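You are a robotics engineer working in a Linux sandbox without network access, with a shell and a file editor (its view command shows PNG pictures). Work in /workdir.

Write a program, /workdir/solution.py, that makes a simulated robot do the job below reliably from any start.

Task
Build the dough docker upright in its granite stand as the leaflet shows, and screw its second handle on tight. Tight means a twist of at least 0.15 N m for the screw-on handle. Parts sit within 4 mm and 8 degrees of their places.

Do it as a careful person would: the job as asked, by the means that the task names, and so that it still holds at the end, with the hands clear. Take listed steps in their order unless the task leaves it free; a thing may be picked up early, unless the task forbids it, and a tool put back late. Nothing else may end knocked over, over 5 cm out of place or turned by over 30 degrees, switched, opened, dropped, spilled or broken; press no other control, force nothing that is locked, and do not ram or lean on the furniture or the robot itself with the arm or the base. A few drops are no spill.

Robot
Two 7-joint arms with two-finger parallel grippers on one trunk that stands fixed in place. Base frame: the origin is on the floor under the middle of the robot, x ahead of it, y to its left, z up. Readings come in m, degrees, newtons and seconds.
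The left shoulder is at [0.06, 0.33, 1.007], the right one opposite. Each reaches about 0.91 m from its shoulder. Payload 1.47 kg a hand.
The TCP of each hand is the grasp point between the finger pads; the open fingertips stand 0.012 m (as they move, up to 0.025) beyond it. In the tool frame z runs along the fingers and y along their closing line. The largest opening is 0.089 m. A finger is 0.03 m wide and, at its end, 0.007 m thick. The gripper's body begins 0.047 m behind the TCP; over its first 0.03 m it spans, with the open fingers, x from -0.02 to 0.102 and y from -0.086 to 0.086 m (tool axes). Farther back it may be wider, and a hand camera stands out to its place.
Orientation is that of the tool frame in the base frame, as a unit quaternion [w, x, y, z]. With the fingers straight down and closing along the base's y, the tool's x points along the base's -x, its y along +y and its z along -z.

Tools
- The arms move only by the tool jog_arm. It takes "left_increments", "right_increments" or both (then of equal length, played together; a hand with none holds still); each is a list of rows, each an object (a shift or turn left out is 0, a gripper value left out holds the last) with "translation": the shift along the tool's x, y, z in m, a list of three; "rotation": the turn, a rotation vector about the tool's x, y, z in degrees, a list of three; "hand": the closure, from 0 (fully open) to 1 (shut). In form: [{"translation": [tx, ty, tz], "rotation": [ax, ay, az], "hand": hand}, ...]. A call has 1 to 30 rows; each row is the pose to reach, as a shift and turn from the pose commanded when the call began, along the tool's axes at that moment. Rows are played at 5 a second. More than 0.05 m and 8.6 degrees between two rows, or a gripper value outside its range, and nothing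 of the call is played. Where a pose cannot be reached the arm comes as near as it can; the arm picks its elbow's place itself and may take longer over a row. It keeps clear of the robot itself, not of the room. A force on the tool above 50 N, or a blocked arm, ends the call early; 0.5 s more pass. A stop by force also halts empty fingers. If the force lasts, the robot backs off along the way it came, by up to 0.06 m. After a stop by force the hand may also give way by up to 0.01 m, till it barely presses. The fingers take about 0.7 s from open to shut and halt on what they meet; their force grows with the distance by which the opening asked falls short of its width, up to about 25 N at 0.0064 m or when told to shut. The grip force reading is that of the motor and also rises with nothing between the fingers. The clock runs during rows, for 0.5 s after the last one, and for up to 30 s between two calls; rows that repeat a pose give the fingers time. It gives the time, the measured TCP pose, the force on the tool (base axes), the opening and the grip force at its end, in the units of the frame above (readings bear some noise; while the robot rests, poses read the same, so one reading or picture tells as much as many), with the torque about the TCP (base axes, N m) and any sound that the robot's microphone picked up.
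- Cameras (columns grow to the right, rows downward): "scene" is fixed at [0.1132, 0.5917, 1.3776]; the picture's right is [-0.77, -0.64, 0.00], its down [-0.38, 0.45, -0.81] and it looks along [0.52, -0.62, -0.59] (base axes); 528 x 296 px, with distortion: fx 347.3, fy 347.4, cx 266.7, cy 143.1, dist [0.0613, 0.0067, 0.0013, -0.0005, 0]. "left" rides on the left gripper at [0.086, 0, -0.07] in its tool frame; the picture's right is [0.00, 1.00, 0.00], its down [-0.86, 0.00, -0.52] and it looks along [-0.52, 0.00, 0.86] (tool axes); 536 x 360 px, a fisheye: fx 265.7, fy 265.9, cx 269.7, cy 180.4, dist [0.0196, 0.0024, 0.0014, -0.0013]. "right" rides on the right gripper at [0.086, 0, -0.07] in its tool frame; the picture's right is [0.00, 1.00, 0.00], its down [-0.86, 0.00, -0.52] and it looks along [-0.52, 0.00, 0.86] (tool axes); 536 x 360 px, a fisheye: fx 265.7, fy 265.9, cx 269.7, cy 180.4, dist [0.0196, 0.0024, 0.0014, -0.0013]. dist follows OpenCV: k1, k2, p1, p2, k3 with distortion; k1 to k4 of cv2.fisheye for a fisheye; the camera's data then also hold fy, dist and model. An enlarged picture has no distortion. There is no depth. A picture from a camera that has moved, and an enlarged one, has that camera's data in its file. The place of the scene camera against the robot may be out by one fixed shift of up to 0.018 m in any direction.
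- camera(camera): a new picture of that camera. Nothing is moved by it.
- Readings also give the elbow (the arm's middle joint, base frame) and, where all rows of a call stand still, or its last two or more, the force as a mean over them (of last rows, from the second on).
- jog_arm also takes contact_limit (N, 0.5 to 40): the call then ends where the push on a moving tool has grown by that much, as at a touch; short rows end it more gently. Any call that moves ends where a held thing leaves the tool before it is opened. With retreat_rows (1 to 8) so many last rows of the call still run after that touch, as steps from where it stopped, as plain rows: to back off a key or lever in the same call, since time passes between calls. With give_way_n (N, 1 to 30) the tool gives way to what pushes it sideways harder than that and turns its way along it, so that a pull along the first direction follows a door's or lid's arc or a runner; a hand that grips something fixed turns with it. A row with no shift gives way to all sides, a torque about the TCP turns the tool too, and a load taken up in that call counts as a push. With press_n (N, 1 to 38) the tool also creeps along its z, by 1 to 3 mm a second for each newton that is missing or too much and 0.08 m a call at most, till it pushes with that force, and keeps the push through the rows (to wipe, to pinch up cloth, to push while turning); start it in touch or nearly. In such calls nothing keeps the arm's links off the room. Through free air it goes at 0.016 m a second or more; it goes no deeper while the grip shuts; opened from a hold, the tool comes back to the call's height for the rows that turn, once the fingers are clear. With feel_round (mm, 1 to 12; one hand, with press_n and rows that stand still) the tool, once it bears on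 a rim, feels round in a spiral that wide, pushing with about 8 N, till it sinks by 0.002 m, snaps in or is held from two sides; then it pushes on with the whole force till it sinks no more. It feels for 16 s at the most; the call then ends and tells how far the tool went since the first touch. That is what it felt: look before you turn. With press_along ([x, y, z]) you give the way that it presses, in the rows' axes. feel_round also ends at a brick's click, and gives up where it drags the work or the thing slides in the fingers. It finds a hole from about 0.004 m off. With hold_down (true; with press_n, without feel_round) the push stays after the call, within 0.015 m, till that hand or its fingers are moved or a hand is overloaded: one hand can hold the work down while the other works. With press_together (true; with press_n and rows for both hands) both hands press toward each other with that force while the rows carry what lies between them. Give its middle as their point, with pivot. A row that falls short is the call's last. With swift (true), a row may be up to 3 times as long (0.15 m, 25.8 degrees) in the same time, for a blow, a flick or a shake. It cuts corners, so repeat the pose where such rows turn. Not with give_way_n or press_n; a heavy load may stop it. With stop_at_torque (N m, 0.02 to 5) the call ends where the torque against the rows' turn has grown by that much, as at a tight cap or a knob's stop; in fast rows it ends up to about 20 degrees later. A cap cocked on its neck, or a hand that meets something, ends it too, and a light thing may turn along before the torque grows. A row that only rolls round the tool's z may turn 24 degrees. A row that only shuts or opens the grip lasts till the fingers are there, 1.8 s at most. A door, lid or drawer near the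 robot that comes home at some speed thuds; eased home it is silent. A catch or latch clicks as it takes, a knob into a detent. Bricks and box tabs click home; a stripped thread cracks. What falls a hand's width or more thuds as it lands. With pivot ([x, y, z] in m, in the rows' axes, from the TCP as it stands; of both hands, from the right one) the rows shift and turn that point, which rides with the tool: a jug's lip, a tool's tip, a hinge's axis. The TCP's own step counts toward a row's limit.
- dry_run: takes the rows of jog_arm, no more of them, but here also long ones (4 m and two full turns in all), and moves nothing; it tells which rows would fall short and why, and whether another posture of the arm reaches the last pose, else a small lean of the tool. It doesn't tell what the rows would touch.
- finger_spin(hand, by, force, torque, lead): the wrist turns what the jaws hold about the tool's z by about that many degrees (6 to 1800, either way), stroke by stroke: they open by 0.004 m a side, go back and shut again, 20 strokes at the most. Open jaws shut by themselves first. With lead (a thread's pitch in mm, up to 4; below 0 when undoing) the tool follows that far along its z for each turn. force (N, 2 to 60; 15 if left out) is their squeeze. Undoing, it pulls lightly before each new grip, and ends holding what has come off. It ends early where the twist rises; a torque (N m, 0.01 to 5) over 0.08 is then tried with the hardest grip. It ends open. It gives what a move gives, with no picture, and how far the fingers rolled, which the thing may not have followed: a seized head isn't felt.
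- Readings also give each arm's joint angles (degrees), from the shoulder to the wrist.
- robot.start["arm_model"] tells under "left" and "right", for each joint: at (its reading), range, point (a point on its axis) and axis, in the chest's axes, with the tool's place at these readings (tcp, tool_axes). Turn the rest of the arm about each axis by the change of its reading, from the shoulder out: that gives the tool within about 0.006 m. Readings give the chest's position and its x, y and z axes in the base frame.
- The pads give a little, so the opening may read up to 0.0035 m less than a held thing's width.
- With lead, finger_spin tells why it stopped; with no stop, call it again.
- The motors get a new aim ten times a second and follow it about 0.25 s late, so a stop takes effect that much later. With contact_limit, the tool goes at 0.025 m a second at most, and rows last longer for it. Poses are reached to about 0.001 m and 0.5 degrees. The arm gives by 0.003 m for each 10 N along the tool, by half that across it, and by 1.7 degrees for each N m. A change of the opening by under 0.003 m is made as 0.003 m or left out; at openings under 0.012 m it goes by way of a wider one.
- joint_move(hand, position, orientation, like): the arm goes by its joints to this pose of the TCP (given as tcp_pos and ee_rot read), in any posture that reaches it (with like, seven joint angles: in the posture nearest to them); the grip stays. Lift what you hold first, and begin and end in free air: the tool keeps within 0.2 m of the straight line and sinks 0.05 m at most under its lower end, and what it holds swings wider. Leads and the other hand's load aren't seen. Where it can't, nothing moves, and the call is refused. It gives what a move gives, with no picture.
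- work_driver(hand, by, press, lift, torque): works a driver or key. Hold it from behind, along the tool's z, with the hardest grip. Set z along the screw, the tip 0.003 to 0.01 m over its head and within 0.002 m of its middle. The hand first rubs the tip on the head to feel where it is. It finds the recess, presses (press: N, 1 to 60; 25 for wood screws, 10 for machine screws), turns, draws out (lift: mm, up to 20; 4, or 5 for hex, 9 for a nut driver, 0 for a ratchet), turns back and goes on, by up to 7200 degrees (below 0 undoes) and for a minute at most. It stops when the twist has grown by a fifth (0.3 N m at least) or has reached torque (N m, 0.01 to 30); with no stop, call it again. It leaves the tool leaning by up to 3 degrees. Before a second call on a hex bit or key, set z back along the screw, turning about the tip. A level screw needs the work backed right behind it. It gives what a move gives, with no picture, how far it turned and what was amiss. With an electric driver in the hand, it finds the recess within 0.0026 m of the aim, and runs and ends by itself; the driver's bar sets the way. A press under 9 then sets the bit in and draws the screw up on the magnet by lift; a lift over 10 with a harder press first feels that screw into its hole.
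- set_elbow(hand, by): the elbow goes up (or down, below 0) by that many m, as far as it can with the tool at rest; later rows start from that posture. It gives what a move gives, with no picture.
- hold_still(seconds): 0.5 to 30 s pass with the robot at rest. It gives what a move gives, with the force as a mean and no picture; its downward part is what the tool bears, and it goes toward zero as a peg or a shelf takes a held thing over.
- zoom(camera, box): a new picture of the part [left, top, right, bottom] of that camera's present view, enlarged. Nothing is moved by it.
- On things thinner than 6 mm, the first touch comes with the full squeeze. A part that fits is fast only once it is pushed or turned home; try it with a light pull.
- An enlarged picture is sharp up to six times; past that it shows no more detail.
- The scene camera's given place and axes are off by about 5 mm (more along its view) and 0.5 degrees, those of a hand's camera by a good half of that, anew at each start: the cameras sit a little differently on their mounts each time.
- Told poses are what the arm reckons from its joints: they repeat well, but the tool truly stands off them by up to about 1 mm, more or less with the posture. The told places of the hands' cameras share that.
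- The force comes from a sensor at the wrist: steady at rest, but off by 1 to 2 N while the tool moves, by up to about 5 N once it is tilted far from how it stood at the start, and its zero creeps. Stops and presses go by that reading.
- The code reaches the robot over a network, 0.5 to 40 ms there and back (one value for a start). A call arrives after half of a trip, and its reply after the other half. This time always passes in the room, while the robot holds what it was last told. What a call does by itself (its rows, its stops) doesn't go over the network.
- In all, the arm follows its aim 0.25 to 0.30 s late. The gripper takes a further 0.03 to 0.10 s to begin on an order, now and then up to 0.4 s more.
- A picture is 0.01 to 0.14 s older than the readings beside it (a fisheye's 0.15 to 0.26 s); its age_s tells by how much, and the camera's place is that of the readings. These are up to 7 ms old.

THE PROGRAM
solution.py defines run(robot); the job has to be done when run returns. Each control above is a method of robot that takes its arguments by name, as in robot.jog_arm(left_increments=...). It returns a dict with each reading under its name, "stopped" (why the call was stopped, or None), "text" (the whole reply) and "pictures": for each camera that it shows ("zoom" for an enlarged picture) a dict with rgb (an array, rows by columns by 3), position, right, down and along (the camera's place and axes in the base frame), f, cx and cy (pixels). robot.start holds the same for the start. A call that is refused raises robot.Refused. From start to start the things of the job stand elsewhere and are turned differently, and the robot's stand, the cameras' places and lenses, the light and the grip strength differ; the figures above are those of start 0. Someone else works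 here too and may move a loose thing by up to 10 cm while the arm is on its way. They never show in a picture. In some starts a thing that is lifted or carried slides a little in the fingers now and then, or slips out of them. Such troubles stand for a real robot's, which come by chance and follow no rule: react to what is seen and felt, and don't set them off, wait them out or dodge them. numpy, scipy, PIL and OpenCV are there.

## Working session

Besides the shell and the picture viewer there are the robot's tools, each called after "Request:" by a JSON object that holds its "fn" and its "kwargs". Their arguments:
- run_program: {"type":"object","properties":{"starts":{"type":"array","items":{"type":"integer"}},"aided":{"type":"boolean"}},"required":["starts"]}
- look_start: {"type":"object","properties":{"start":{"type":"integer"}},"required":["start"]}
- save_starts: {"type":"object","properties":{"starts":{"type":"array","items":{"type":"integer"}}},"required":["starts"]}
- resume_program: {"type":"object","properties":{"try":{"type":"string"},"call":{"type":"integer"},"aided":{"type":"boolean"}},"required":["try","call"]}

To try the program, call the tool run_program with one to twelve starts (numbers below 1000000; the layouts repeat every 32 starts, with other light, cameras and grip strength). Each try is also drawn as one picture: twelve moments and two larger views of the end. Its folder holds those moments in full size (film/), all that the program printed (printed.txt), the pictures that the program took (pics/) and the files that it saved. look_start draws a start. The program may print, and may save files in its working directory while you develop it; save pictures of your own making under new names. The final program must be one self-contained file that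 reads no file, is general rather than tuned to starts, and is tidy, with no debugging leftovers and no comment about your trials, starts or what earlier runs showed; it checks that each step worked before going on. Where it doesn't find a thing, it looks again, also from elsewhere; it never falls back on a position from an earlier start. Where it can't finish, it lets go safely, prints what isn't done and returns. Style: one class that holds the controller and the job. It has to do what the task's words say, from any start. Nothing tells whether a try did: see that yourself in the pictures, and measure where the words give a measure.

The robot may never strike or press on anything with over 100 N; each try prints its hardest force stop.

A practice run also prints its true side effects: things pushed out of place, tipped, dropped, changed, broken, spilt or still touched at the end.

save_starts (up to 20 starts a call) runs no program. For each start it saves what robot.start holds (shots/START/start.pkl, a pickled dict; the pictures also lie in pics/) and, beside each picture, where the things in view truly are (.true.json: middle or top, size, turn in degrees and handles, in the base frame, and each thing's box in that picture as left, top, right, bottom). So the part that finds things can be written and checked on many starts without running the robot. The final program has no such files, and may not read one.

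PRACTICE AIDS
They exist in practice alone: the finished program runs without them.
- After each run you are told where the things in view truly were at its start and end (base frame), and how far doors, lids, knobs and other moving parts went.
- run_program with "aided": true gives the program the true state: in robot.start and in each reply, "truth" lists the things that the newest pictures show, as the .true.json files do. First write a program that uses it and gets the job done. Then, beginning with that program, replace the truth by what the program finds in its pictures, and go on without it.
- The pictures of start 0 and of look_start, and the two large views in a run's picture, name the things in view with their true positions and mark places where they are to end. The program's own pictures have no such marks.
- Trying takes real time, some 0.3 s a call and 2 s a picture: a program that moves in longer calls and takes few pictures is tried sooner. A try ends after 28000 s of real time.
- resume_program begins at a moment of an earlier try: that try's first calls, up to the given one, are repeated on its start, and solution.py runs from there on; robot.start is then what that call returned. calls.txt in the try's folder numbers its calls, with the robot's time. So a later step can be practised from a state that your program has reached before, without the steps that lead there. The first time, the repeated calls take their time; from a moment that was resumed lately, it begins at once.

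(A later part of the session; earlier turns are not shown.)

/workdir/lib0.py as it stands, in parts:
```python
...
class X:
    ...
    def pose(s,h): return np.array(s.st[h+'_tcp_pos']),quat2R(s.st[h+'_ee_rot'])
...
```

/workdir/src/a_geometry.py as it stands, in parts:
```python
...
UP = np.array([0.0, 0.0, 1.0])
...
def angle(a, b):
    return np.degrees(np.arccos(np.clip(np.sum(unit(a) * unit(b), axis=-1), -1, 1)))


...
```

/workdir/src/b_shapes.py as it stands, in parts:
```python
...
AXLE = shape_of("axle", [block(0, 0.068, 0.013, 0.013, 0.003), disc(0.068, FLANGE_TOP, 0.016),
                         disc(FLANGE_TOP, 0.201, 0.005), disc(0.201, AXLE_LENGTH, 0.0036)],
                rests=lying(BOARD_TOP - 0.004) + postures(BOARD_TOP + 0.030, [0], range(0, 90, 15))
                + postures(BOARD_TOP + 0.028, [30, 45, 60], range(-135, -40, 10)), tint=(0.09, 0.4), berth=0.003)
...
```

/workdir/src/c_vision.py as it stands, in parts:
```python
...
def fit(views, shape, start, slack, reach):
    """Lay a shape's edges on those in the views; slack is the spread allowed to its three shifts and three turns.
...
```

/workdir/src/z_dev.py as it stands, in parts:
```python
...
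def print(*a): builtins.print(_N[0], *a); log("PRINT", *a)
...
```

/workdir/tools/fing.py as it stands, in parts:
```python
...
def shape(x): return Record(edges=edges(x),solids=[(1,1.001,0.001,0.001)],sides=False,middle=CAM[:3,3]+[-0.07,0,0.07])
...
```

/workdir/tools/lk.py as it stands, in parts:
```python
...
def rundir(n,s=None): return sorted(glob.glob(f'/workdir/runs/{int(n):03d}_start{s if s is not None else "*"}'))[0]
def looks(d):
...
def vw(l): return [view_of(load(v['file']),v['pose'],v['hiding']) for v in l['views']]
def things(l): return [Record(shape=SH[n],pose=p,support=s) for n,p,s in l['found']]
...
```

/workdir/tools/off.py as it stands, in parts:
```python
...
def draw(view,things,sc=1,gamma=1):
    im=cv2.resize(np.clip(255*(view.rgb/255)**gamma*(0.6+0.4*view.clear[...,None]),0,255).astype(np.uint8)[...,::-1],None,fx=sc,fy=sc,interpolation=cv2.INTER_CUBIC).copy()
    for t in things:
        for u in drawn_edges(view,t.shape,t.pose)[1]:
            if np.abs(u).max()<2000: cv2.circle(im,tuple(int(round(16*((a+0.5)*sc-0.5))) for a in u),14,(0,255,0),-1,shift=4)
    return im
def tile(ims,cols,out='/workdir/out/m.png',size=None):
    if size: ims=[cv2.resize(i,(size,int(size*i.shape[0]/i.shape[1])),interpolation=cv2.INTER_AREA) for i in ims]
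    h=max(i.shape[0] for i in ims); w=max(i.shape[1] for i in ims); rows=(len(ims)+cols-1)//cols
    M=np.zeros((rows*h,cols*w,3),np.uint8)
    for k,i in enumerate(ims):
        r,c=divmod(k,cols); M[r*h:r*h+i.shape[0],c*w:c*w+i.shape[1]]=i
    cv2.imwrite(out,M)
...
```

View /workdir/out/m1.png

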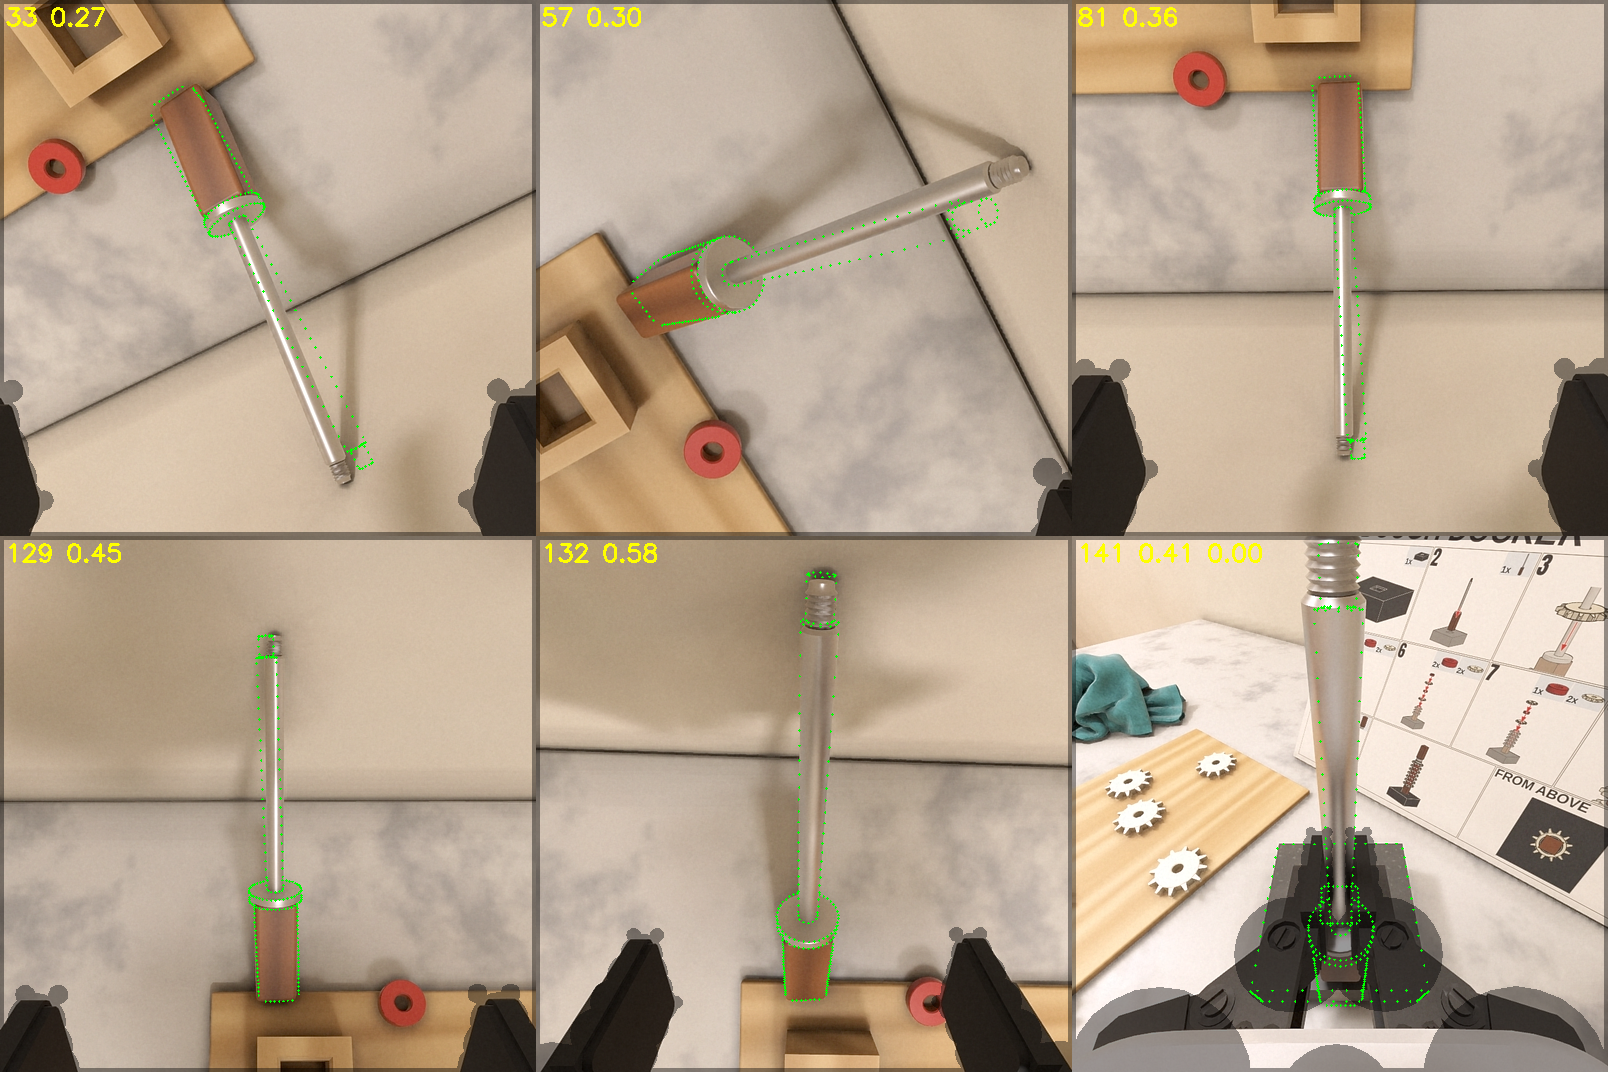

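View /workdir/out/m.png

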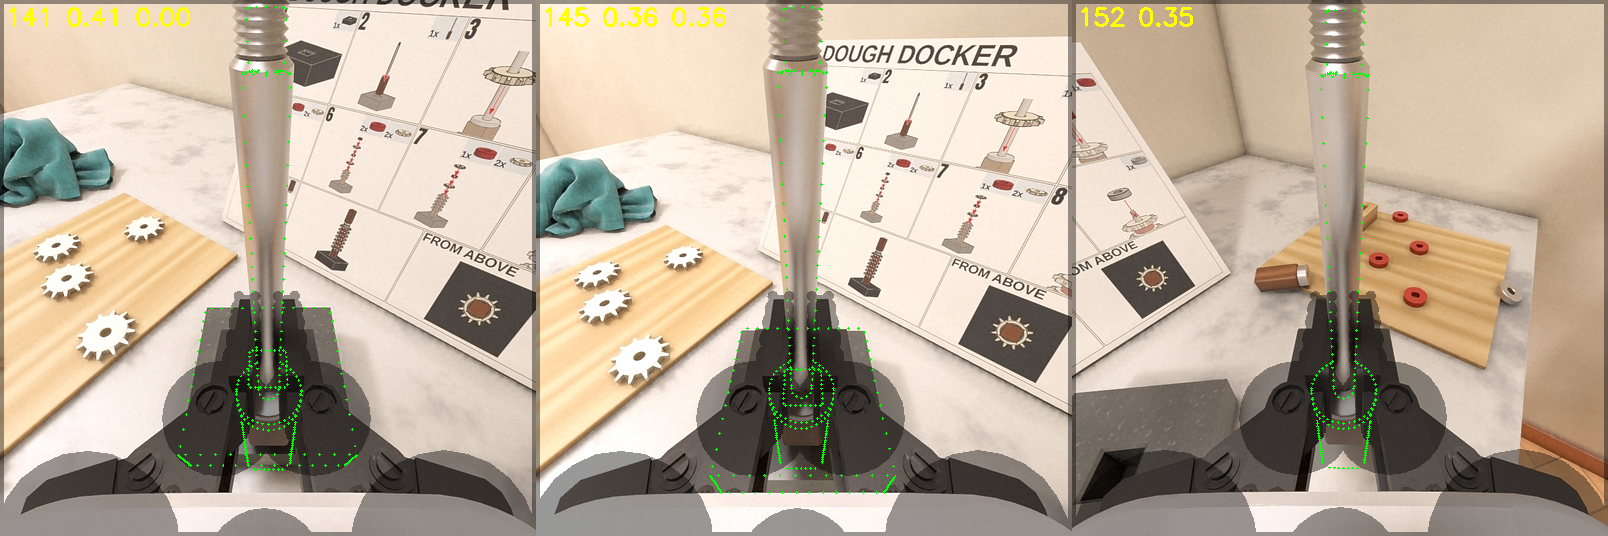

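```bash
cd /workdir && f=runs/018_start6/log.txt; grep -n "PRINT" $f; for n in "273 zoom" "526 jog" "588 j"; do echo ---; grep -B12 -A4 "^$n" $f | grep -v "hold_still" | cut -c1-260; done; echo; grep -B8 -A3 "PRINT" runs/018_start0/log.txt | cut -c1-220; grep "scene_in steel\|settled steel" runs/018_start0/log.txt
```

```text
64:PRINT axle: it isn't where it was seen
114:PRINT axle: it isn't where it was seen
164:PRINT axle: it isn't where it was seen
218:PRINT axle: it isn't where it was seen
290:PRINT axle: it can't be lined up with its place
298:PRINT axle: it can't be lined up with its place
303:PRINT axle: joint_move was refused: it found no way there; nothing moved
507:PRINT red spacer: it isn't where it was seen
885:PRINT steel collar: the fingers met something on the way to it
974:PRINT screw-on handle: the arm was held up
---
  > persist ======== built 4 setbacks 0 spiked wheel cpu 5.5
265 joint_move l {'like': [-6.61, -26.35, -0.0, 121.55, 1.82, 69.89, -7.03]} t 552.4 [0.4598, 0.3705, 1.1191] q [-6, -26, 0, 122, 2, 70, -7] w 0.0701 F [-0.1, -1.8, -0.7] Tz 0.08 
266 jog_arm r {'n': 1, 'hand': 0.0} t 553.6 [0.4601, -0.3696, 1.1192] q [-6, -26, 0, 122, 2, 70, -7] w 0.0888 F [0.4, 0.7, 0.3] Tz -0.02 
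267 joint_move r {'like': [17.53, -1.35, -0.0, 138.57, -22.34, 41.68, 94.18]} t 557.2 [0.4746, -0.241, 0.862] q [12, -1, 5, 138, -22, 42, 94] w 0.0888 F [0.7, 0.1, 0.5] Tz -0.01 
269 zoom right {'box': [218, 135, 318, 235]}
    best_fit red spacer [ 0.475  -0.2435  0.7536] sup 0.68 tilt 0.8 hd -2.0 ERR [-1.  -0.5  1.6] T0 Y4.0
    settled red spacer [ 0.4748 -0.2432  0.7525] sup 0.66 tilt 0.0 hd -1.7 ERR [-1.2 -0.2  0.5] T0 Y4.0
  > plan_pick red spacer w 0.03 right cost 1.23 tilt 15 at [-0.     -0.0012  0.0292] cpu 2.4
270 joint_move r {'like': [5.0, -6.28, 0.0, 139.55, -0.02, 31.75, 0.03]} t 563.9 [0.519, -0.2893, 0.9069] q [10, -6, -5, 139, -1, 32, 1] w 0.0888 F [0.4, 0.9, 0.4] Tz -0.02 
271 joint_move r {'like': [4.14, 2.52, -0.0, 138.91, 23.87, 39.51, -102.79]} t 566.6 [0.4742, -0.2599, 0.8346] q [12, 3, -8, 139, 24, 40, -103] w 0.0888 F [0.1, 0.0, -0.7] Tz 0.02 
273 zoom right {'box': [218, 127, 318, 227]}
    best_fit red spacer [ 0.4694 -0.2496  0.7526] sup 0.18 tilt 3.8 hd -3.0 ERR [ 36.4 -34.6   0.6] T0 Y4.0
    settled red spacer [ 0.4694 -0.2499  0.7525] sup 0.18 tilt 0.0 hd -3.0 ERR [ 36.4 -34.9   0.5] T0 Y4.0
PRINT red spacer: it isn't where it was seen
274 jog_arm r {'n': 2} t 568.8 [0.4731, -0.2752, 0.8926] q [11, -5, -10, 136, 19, 49, -100] w 0.0888 F [-0.1, 0.4, -1.0] Tz 0.01 
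---
519 zoom right {'box': [217, 134, 317, 234]}
    best_fit steel collar [ 0.37   -0.3182  0.7489] sup 0.66 tilt 21.5 hd -0.1 ERR [-1.   0.8 -1.1] T21 Y-141.0
    settled steel collar [ 0.3706 -0.3182  0.7498] sup 0.65 tilt 21.9 hd -0.1 ERR [-0.4  0.8 -0.2] T21 Y-141.0
  > plan_pick steel collar w 0.032 left cost 1.43 tilt 15 at [0.0008 0.0008 0.0291] cpu 1.0
520 joint_move r {'like': [-6.65, -26.4, -0.0, 121.6, 1.82, 69.91, -7.02]} t 952.7 [0.4601, -0.3702, 1.1198] q [-6, -26, 0, 122, 2, 70, -7] w 0.0888 F [0.7, 0.9, 0.3] Tz -0.03 
521 joint_move l {'like': [67.08, 44.83, -0.0, 78.54, -9.4, 44.05, -63.67]} t 956.1 [0.3515, -0.3083, 0.8307] q [66, 45, 2, 78, -11, 45, -63] w 0.0888 F [-0.5, -0.9, -0.2] Tz 0.04 
523 zoom left {'box': [218, 124, 318, 224]}
    best_fit steel collar [ 0.3746 -0.3167  0.7453] sup 0.73 tilt 29.6 hd 5.2 ERR [ 3.6  2.3 -4.7] T21 Y-141.0
    settled steel collar [ 0.3746 -0.3167  0.7453] sup 0.73 tilt 29.6 hd 5.2 ERR [ 3.6  2.3 -4.7] T21 Y-141.0
524 jog_arm l {'n': 1, 'hand': 0.47} t 959.2 [0.3515, -0.3083, 0.8309] q [66, 45, 2, 78, -11, 45, -63] w 0.0468 F [-0.6, -1.0, -0.5] Tz 0.05 
525 jog_arm l {'n': 2} t 960.4 [0.3535, -0.3179, 0.7959] q [73, 53, -5, 70, -17, 49, -50] w 0.0468 F [-0.4, -1.2, -0.2] Tz 0.07 
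526 jog_arm l {'contact_limit': 5, 'n': 8} t 962.7 [0.3621, -0.3193, 0.7724] q [72, 57, -5, 68, -17, 48, -50] w 0.0468 F [-0.5, -1.4, 0.3] Tz 0.08 STOP stopped in row 8 (left hand): the force on the tool changed by as much as was asked; the commanded pose now 
PRINT steel collar: the fingers met something on the way to it
527 jog_arm l {'n': 2} t 963.7 [0.342, -0.3165, 0.8281] q [74, 49, -4, 71, -17, 52, -50] w 0.0468 F [-0.6, -0.7, -0.7] Tz 0.05 
528 jog_arm l {'n': 1, 'hand': 0.0} t 964.9 [0.3428, -0.3166, 0.8288] q [74, 49, -4, 71, -17, 52, -50] w 0.0888 F [-0.3, -1.0, -0.2] Tz 0.06 
529 joint_move l {'like': [-6.44, -9.47, 0.0, 118.05, 2.0, 56.52, -7.35]} t 967.6 [0.547, 0.3802, 1.0496] q [-6, -10, -1, 118, 2, 56, -8] w 0.0888 F [-0.3, -1.5, -0.2] Tz 0.07 
---
578 jog_arm r {'contact_limit': 5, 'n': 8} t 1043.8 [0.6513, -0.1671, 0.7781] q [21, 52, 0, 69, -17, 73, -2] w 0.0461 F [1.0, -0.7, -0.1] Tz -0.04 
579 jog_arm r {'n': 1, 'hand': 1.0} t 1045.0 [0.6514, -0.1669, 0.7782] q [21, 52, 0, 69, -17, 73, -2] w 0.0259 F [1.2, -0.7, -0.2] Tz -0.04 
580 jog_arm r {'n': 2} t 1046.0 [0.6535, -0.1602, 0.8374] q [22, 49, 0, 65, -16, 80, -4] w 0.0259 F [1.1, -0.5, -1.5] Tz -0.04 
  > plan_delivery final False cost 2.07 place [0.4191 0.1236 0.74  ] q [ 78.  52.  -0.  86. -70.  94. 140.] cpu 0.2
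581 joint_move r {'like': [25.0, 11.85, 0.0, 90.47, -0.01, 62.7, 0.02]} t 1048.2 [0.604, -0.0768, 1.0667] q [23, 12, 2, 91, -1, 62, 0] w 0.0259 F [0.7, 0.7, -0.9] Tz 0.02 
582 joint_move r {'like': [77.84, 51.6, -0.0, 86.12, -70.05, 94.28, 140.04]} t 1052.2 [0.4027, 0.1335, 0.8463] q [78, 52, -1, 86, -70, 94, 140] w 0.0259 F [0.4, 1.5, 1.8] Tz -0.2 
584 zoom right {'box': [179, 154, 353, 328]}
    in_fingers screw-on handle [0.4199 0.1234 0.833 ] sup 0.76 tilt 1.1 hd -29.0 
585 jog_arm r {'n': 1} t 1054.2 [0.4011, 0.1341, 0.8457] q [79, 53, -1, 84, -69, 96, 140] w 0.0259 F [0.5, 1.8, 1.6] Tz -0.21 
586 jog_arm r {'contact_limit': 2.5, 'n': 16} t 1058.1 [0.4022, 0.1343, 0.7887] q [79, 61, -2, 80, -69, 94, 143] w 0.0259 F [0.7, 1.5, 3.2] Tz -0.24 STOP stopped in row 16 (right hand): the force on the tool changed by as much as was asked; the commanded pose 
587 jog_arm r {'n': 1, 'hand': 0.48} t 1059.3 [0.4022, 0.1342, 0.7887] q [79, 61, -2, 80, -69, 94, 143] w 0.0461 F [0.6, 1.8, 2.7] Tz -0.24 
588 jog_arm r {'n': 2} t 1060.3 [0.3633, 0.1568, 0.7956] q [82, 63, 0, 75, -67, 98, 142] w 0.0461 F [0.5, 1.6, 2.7] Tz -0.21  right hand out of reach, approached as far as the arm can: row 2 (row 2: the arm would meet the robot's body; short by 0.015 m and 0.0
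PRINT screw-on handle: the arm was held up
589 jog_arm r {'n': 2} t 1061.0 [0.3637, 0.1566, 0.7958] q [82, 63, 0, 75, -67, 98, 142] w 0.0461 F [0.6, 1.6, 2.6] Tz -0.21  right hand out of reach, approached as far as the arm can: row 1 (row 1: the arm would meet the other arm; short by 0.03 m and 0.0 deg
590 jog_arm r {'n': 1, 'hand': 0.0} t 1062.2 [0.3637, 0.1566, 0.7957] q [82, 63, 0, 75, -67, 98, 142] w 0.0883 F [0.7, 1.7, 2.7] Tz -0.22 
591 joint_move r {'like': [-2.46, -15.16, 0.0, 123.59, 0.75, 56.6, -2.77]} t 1066.2 [0.5205, -0.3476, 1.0501] q [-2, -15, -1, 124, 0, 57, -3] w 0.0883 F [0.7, 0.9, 0.3] Tz 0.0 

336 joint_move l {'like': [-6.66, -26.4, -0.0, 121.6, 1.84, 69.9, -7.09]} t 520.5 [0.4609, 0.3696, 1.1204] q [-6, -26, 0, 121, 2, 70, -7] w 0.0701 F [0.8, -1.0, 0.1] Tz 0.03 
337 jog_arm r {'n': 1, 'hand': 0.0} t 522.5 [0.4598, -0.3702, 1.1202] q [-6, -26, 0, 122, 2, 70, -7] w 0.0888 F [-0.3, -0.1, -0.1] Tz -0.01 
338 joint_move r {'like': [-5.76, 20.64, 0.0, 112.06, -10.95, 34.06, 32.64]} t 524.7 [0.6438, -0.4027, 0.865] q [-7, 21, 1, 112, -12, 34, 34] w 0.0888 F [-0.3, 0.2, -0.6] Tz 0.0 
339 hold_still r {} t 525.7 [0.6438, -0.4024, 0.8655] q [-7, 21, 1, 112, -12, 34, 34] w 0.0888 F [-0.11, -0.05, -0.19] Tz 0.0 
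340 zoom right {'box': [216, 133, 316, 233]}
    best_fit steel collar [ 0.643  -0.4015  0.7475] sup 0.72 tilt 18.6 hd -88.3 ERR [-2.   1.5 -4.5] T0 Y79.0
    settled steel collar [ 0.6435 -0.4019  0.7491] sup 0.67 tilt 19.1 hd -87.8 ERR [-1.5  1.1 -2.9] T0 Y79.0
  > plan_pick None cpu 0.5
PRINT steel collar: no hand can take it where it lies
341 jog_arm r {'n': 2} t 527.4 [0.6304, -0.3946, 0.9236] q [-6, 13, 2, 112, -11, 41, 32] w 0.0888 F [-0.4, -0.3, -0.6] Tz 0.01 
342 joint_move r {'like': [-0.98, -10.87, 0.0, 119.48, 0.3, 56.39, -1.09]} t 529.3 [0.5425, -0.3372, 1.0499] q [-1, -11, 0, 120, 0, 56, -1] w 0.0888 F [-0.5, -0.3, -0.2] Tz 0.0 
343 hold_still r {} t 530.3 [0.543, -0.3374, 1.0499] q [-1, -11, 0, 120, 0, 56, -1] w 0.0888 F [-0.14, -0.18, -0.05] Tz 0.0 
    scene_in steel collar [ 0.6455 -0.4039  0.7538] sup 0.74 tilt 7.4 hd 1.1 ERR [ 0.5 -0.9  1.8] T0 Y79.0
    settled steel collar [ 0.6435 -0.4019  0.7491] sup 0.67 tilt 19.1 hd -87.8 ERR [-1.5  1.1 -2.9] T0 Y79.0
    scene_in steel collar [ 0.6453 -0.4036  0.7533] sup 0.74 tilt 4.6 hd 0.4 ERR [ 0.3 -0.6  1.3] T0 Y79.0
    settled steel collar [ 0.6435 -0.4038  0.7494] sup 0.62 tilt 20.0 hd 2.4 ERR [-1.5 -0.8 -2.6] T0 Y79.0
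    settled steel collar [ 0.6451 -0.4031  0.7525] sup 0.73 tilt 0.0 hd 3.3 ERR [ 0.1 -0.1  0.5] T0 Y79.0
```

```bash
cd /workdir && python tools/lk.py 18.0 collar && cp out/m.png out/m1.png && python tools/lk.py 18.6 collar; grep -A3 "zoom" runs/018_start0/log.txt | grep "collar\|plan_pick.*collar" | cut -c1-200; grep "collar" runs/018_start6/log.txt | grep -v scene_in | cut -c1-200
```

```text
    best_fit steel collar [ 0.643  -0.4015  0.7475] sup 0.72 tilt 18.6 hd -88.3 ERR [-2.   1.5 -4.5] T0 Y79.0
    settled steel collar [ 0.6435 -0.4019  0.7491] sup 0.67 tilt 19.1 hd -87.8 ERR [-1.5  1.1 -2.9] T0 Y79.0
    best_fit steel collar [ 0.6424 -0.4041  0.7465] sup 0.69 tilt 20.0 hd 2.1 ERR [-2.6 -1.1 -5.5] T0 Y79.0
    settled steel collar [ 0.6435 -0.4038  0.7494] sup 0.62 tilt 20.0 hd 2.4 ERR [-1.5 -0.8 -2.6] T0 Y79.0
  > plan_pick steel collar w 0.032 right cost 2.32 tilt 20 at [-0.0011 -0.0003  0.0312] cpu 1.0
    best_fit steel collar [ 0.6454 -0.403   0.7532] sup 0.74 tilt 0.2 hd 3.3 ERR [ 0.4 -0.   1.2] T0 Y79.0
    settled steel collar [ 0.6451 -0.4031  0.7525] sup 0.73 tilt 0.0 hd 3.3 ERR [ 0.1 -0.1  0.5] T0 Y79.0
    in_fingers steel collar [ 0.6313 -0.0647  0.975 ] sup 0.71 tilt 1.4 hd 3.6 ERR [-0.7  0.3  0. ] T0 Y80.0
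    level_fit steel collar [ 0.6751 -0.0511  0.944 ] sup 0.71 tilt 0.0 hd 3.2 ERR [-0.9 -0.1  1. ] T0 Y80.0
  > persist ======== built 15 setbacks 1 steel collar cpu 24.5
    best_fit steel collar [ 0.37   -0.3182  0.7489] sup 0.66 tilt 21.5 hd -0.1 ERR [-1.   0.8 -1.1] T21 Y-141.0
    settled steel collar [ 0.3706 -0.3182  0.7498] sup 0.65 tilt 21.9 hd -0.1 ERR [-0.4  0.8 -0.2] T21 Y-141.0
  > plan_pick steel collar w 0.032 left cost 1.43 tilt 15 at [0.0008 0.0008 0.0291] cpu 1.0
    best_fit steel collar [ 0.3746 -0.3167  0.7453] sup 0.73 tilt 29.6 hd 5.2 ERR [ 3.6  2.3 -4.7] T21 Y-141.0
    settled steel collar [ 0.3746 -0.3167  0.7453] sup 0.73 tilt 29.6 hd 5.2 ERR [ 3.6  2.3 -4.7] T21 Y-141.0
PRINT steel collar: the fingers met something on the way to it
    best_fit steel collar [ 0.3705 -0.3177  0.7495] sup 0.65 tilt 20.4 hd 135.5 ERR [-0.5  1.3 -0.5] T21 Y-141.0
    settled steel collar [ 0.3705 -0.3177  0.7495] sup 0.65 tilt 20.4 hd 135.4 ERR [-0.5  1.3 -0.5] T21 Y-141.0
  > plan_pick steel collar w 0.032 left cost 1.44 tilt 15 at [-0.     -0.0012  0.0291] cpu 0.8
    best_fit steel collar [ 0.3733 -0.3171  0.7476] sup 0.72 tilt 26.4 hd 138.7 ERR [ 2.3  1.9 -2.4] T21 Y-141.0
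    settled steel collar [ 0.3716 -0.3175  0.7508] sup 0.62 tilt 26.6 hd 139.0 ERR [0.6 1.5 0.8] T21 Y-141.0
    in_fingers steel collar [0.5473 0.0669 0.9744] sup 0.71 tilt 8.3 hd -113.4 ERR [ 0.3 -0.1  0.4] T7 Y-38.0
    level_fit steel collar [0.5864 0.0493 0.944 ] sup 0.64 tilt 0.0 hd 38.0 ERR [-0.6  0.3  1. ] T0 Y-38.0
  > persist ======== built 15 setbacks 1 steel collar cpu 17.7
```

```bash
cd /workdir && python -c "
import cv2,numpy as np
a=cv2.imread('out/m1.png');b=cv2.imread('out/m.png')
h=min(a.shape[1],b.shape[1]); M=np.vstack([a[:536,:h],b[:,:h]]); cv2.imwrite('out/m.png',M); print(M.shape)"
```

```text
(1608, 1608, 3)
```

View /workdir/out/m.png

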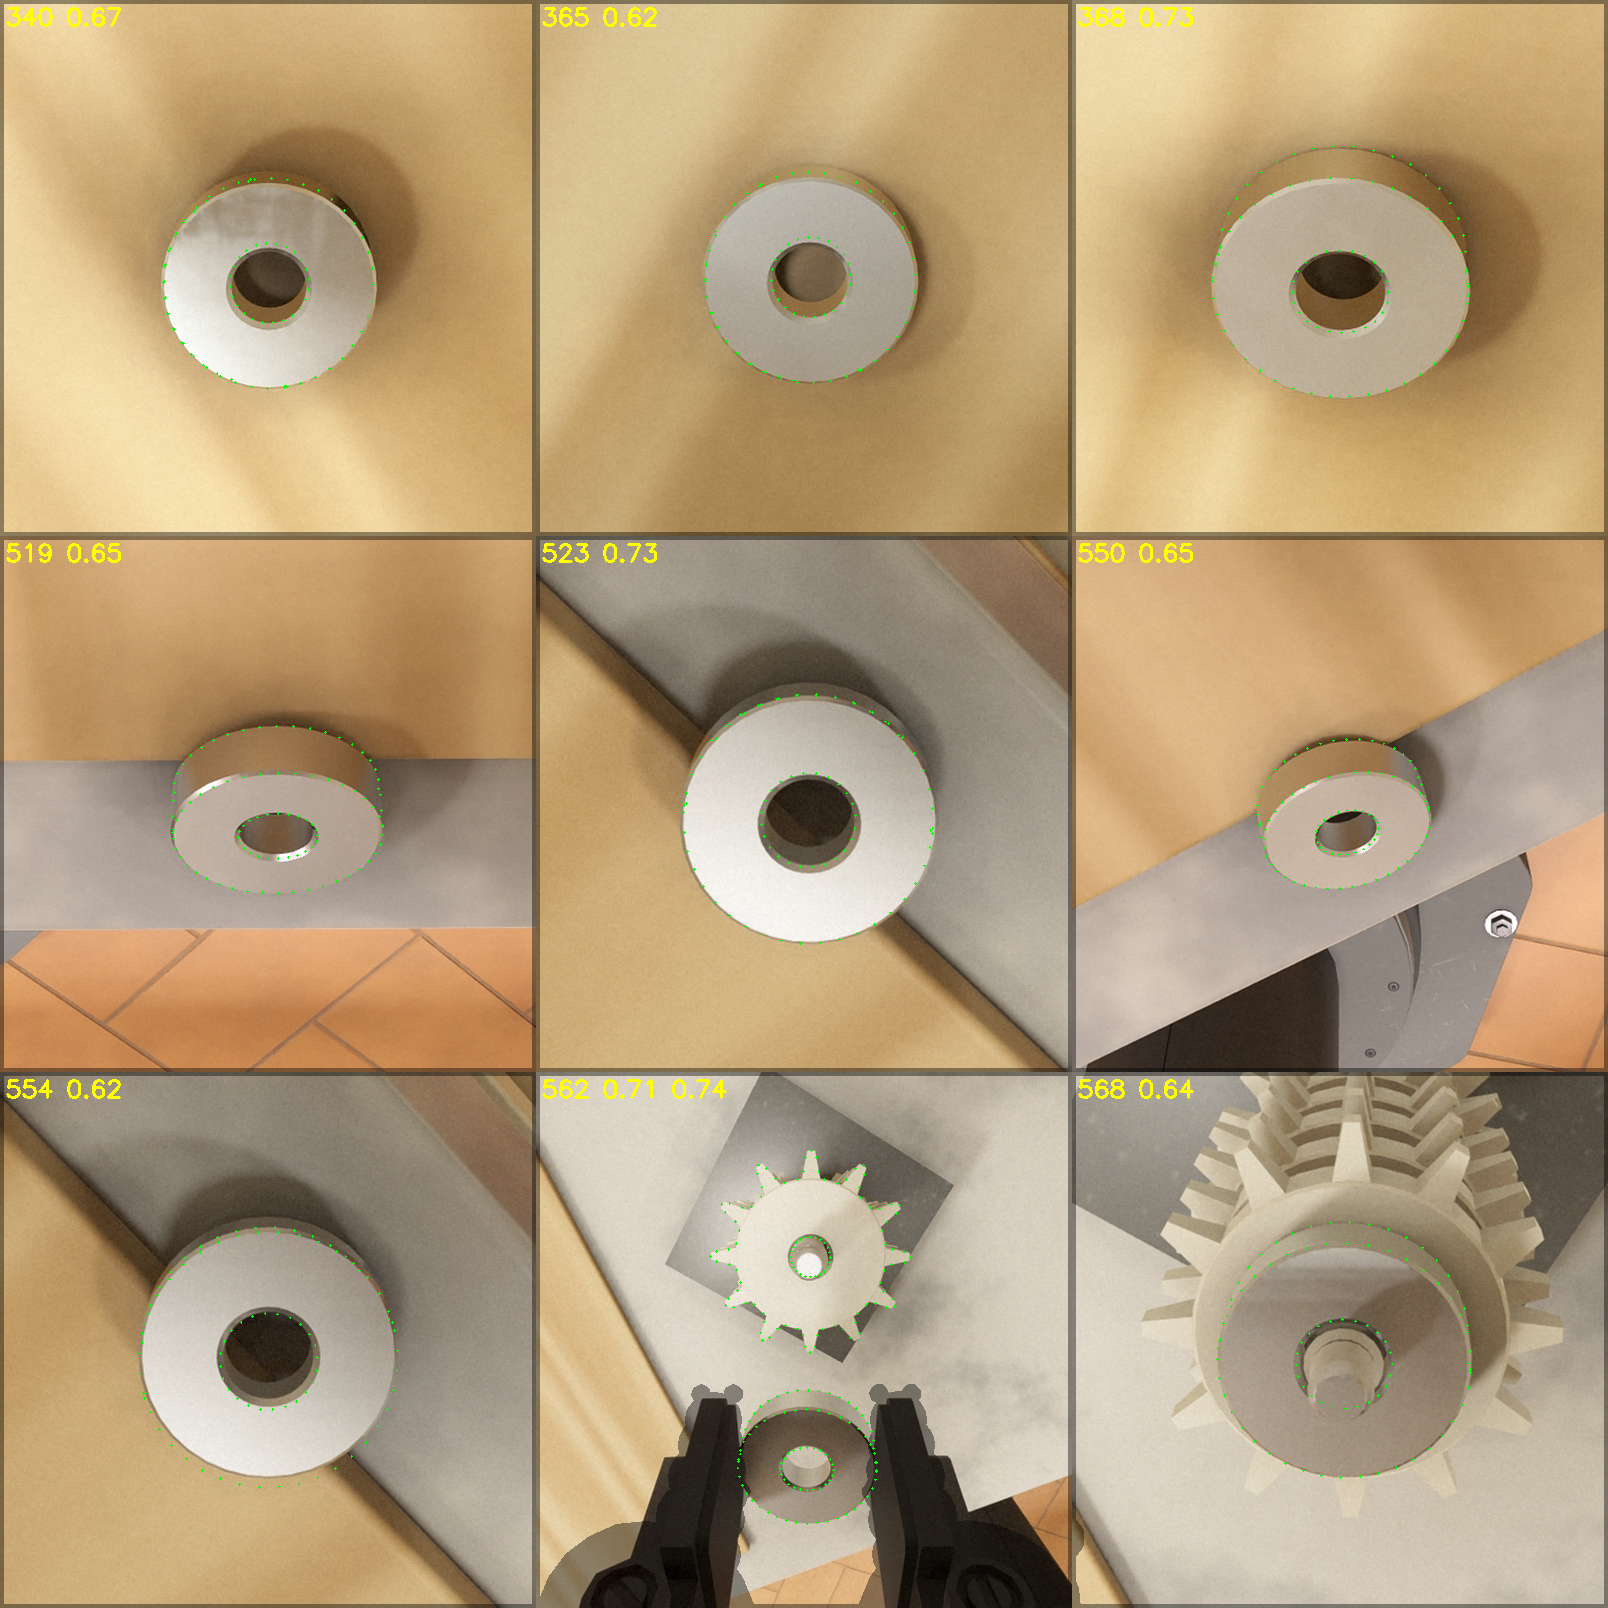

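```bash
cd /workdir && cp -r src old/src_ctx5 && cat > tools/t8.py <<'EOF'
from lk import *
L=looks(rundir(18,6))
ims=[]
for l in L:
    if l['n'] in (141,) and l['kind']=='in_fingers':
        v=vw(l); p=Record(shape=AXLE,pose=l['args'][0][1])
        print(p.pose.round(4), l['truth'] and [t for t in (l['truth']['things'] if isinstance(l['truth'],dict) else l['truth']) if 'axle' in t['name']])
        u=fit(v,AXLE,p.pose,(0.002,0.002,0.001,2,2,4),0.002); print(u.support, angle(u.pose[:3,2],UP), u.pose[:3,3]-p.pose[:3,3])
        ims+= [draw(v[0],[p],2)[:700,350:750],draw(v[0],[u],2)[:700,350:750]]
L=looks(rundir(18,0))
for l in L:
    if l['kind']=='in_fingers' and l['found'][0][0]=='axle':
        v=vw(l); print(l['found'][0][2]); ims+=[draw(v[0],things(l),2)[200:900,350:750]]
tile(ims,3)
EOF
python tools/t8.py
```

```text
[[ 0.801  -0.5987  0.0031  0.5502]
 [ 0.5987  0.801   0.0037  0.0223]
 [-0.0047 -0.0011  1.      0.7941]
 [ 0.      0.      0.      1.    ]] [{'name': 'docker axle', 'centre': [0.551, 0.022, 0.899], 'size': [0.032, 0.032, 0.211], 'yaw': 36.0, 'tilt': 0, 'foot_top_z': [0.793, 1.004]}]
0.0 0.27478821633495637 [0. 0. 0.]
0.5916573197032607
```

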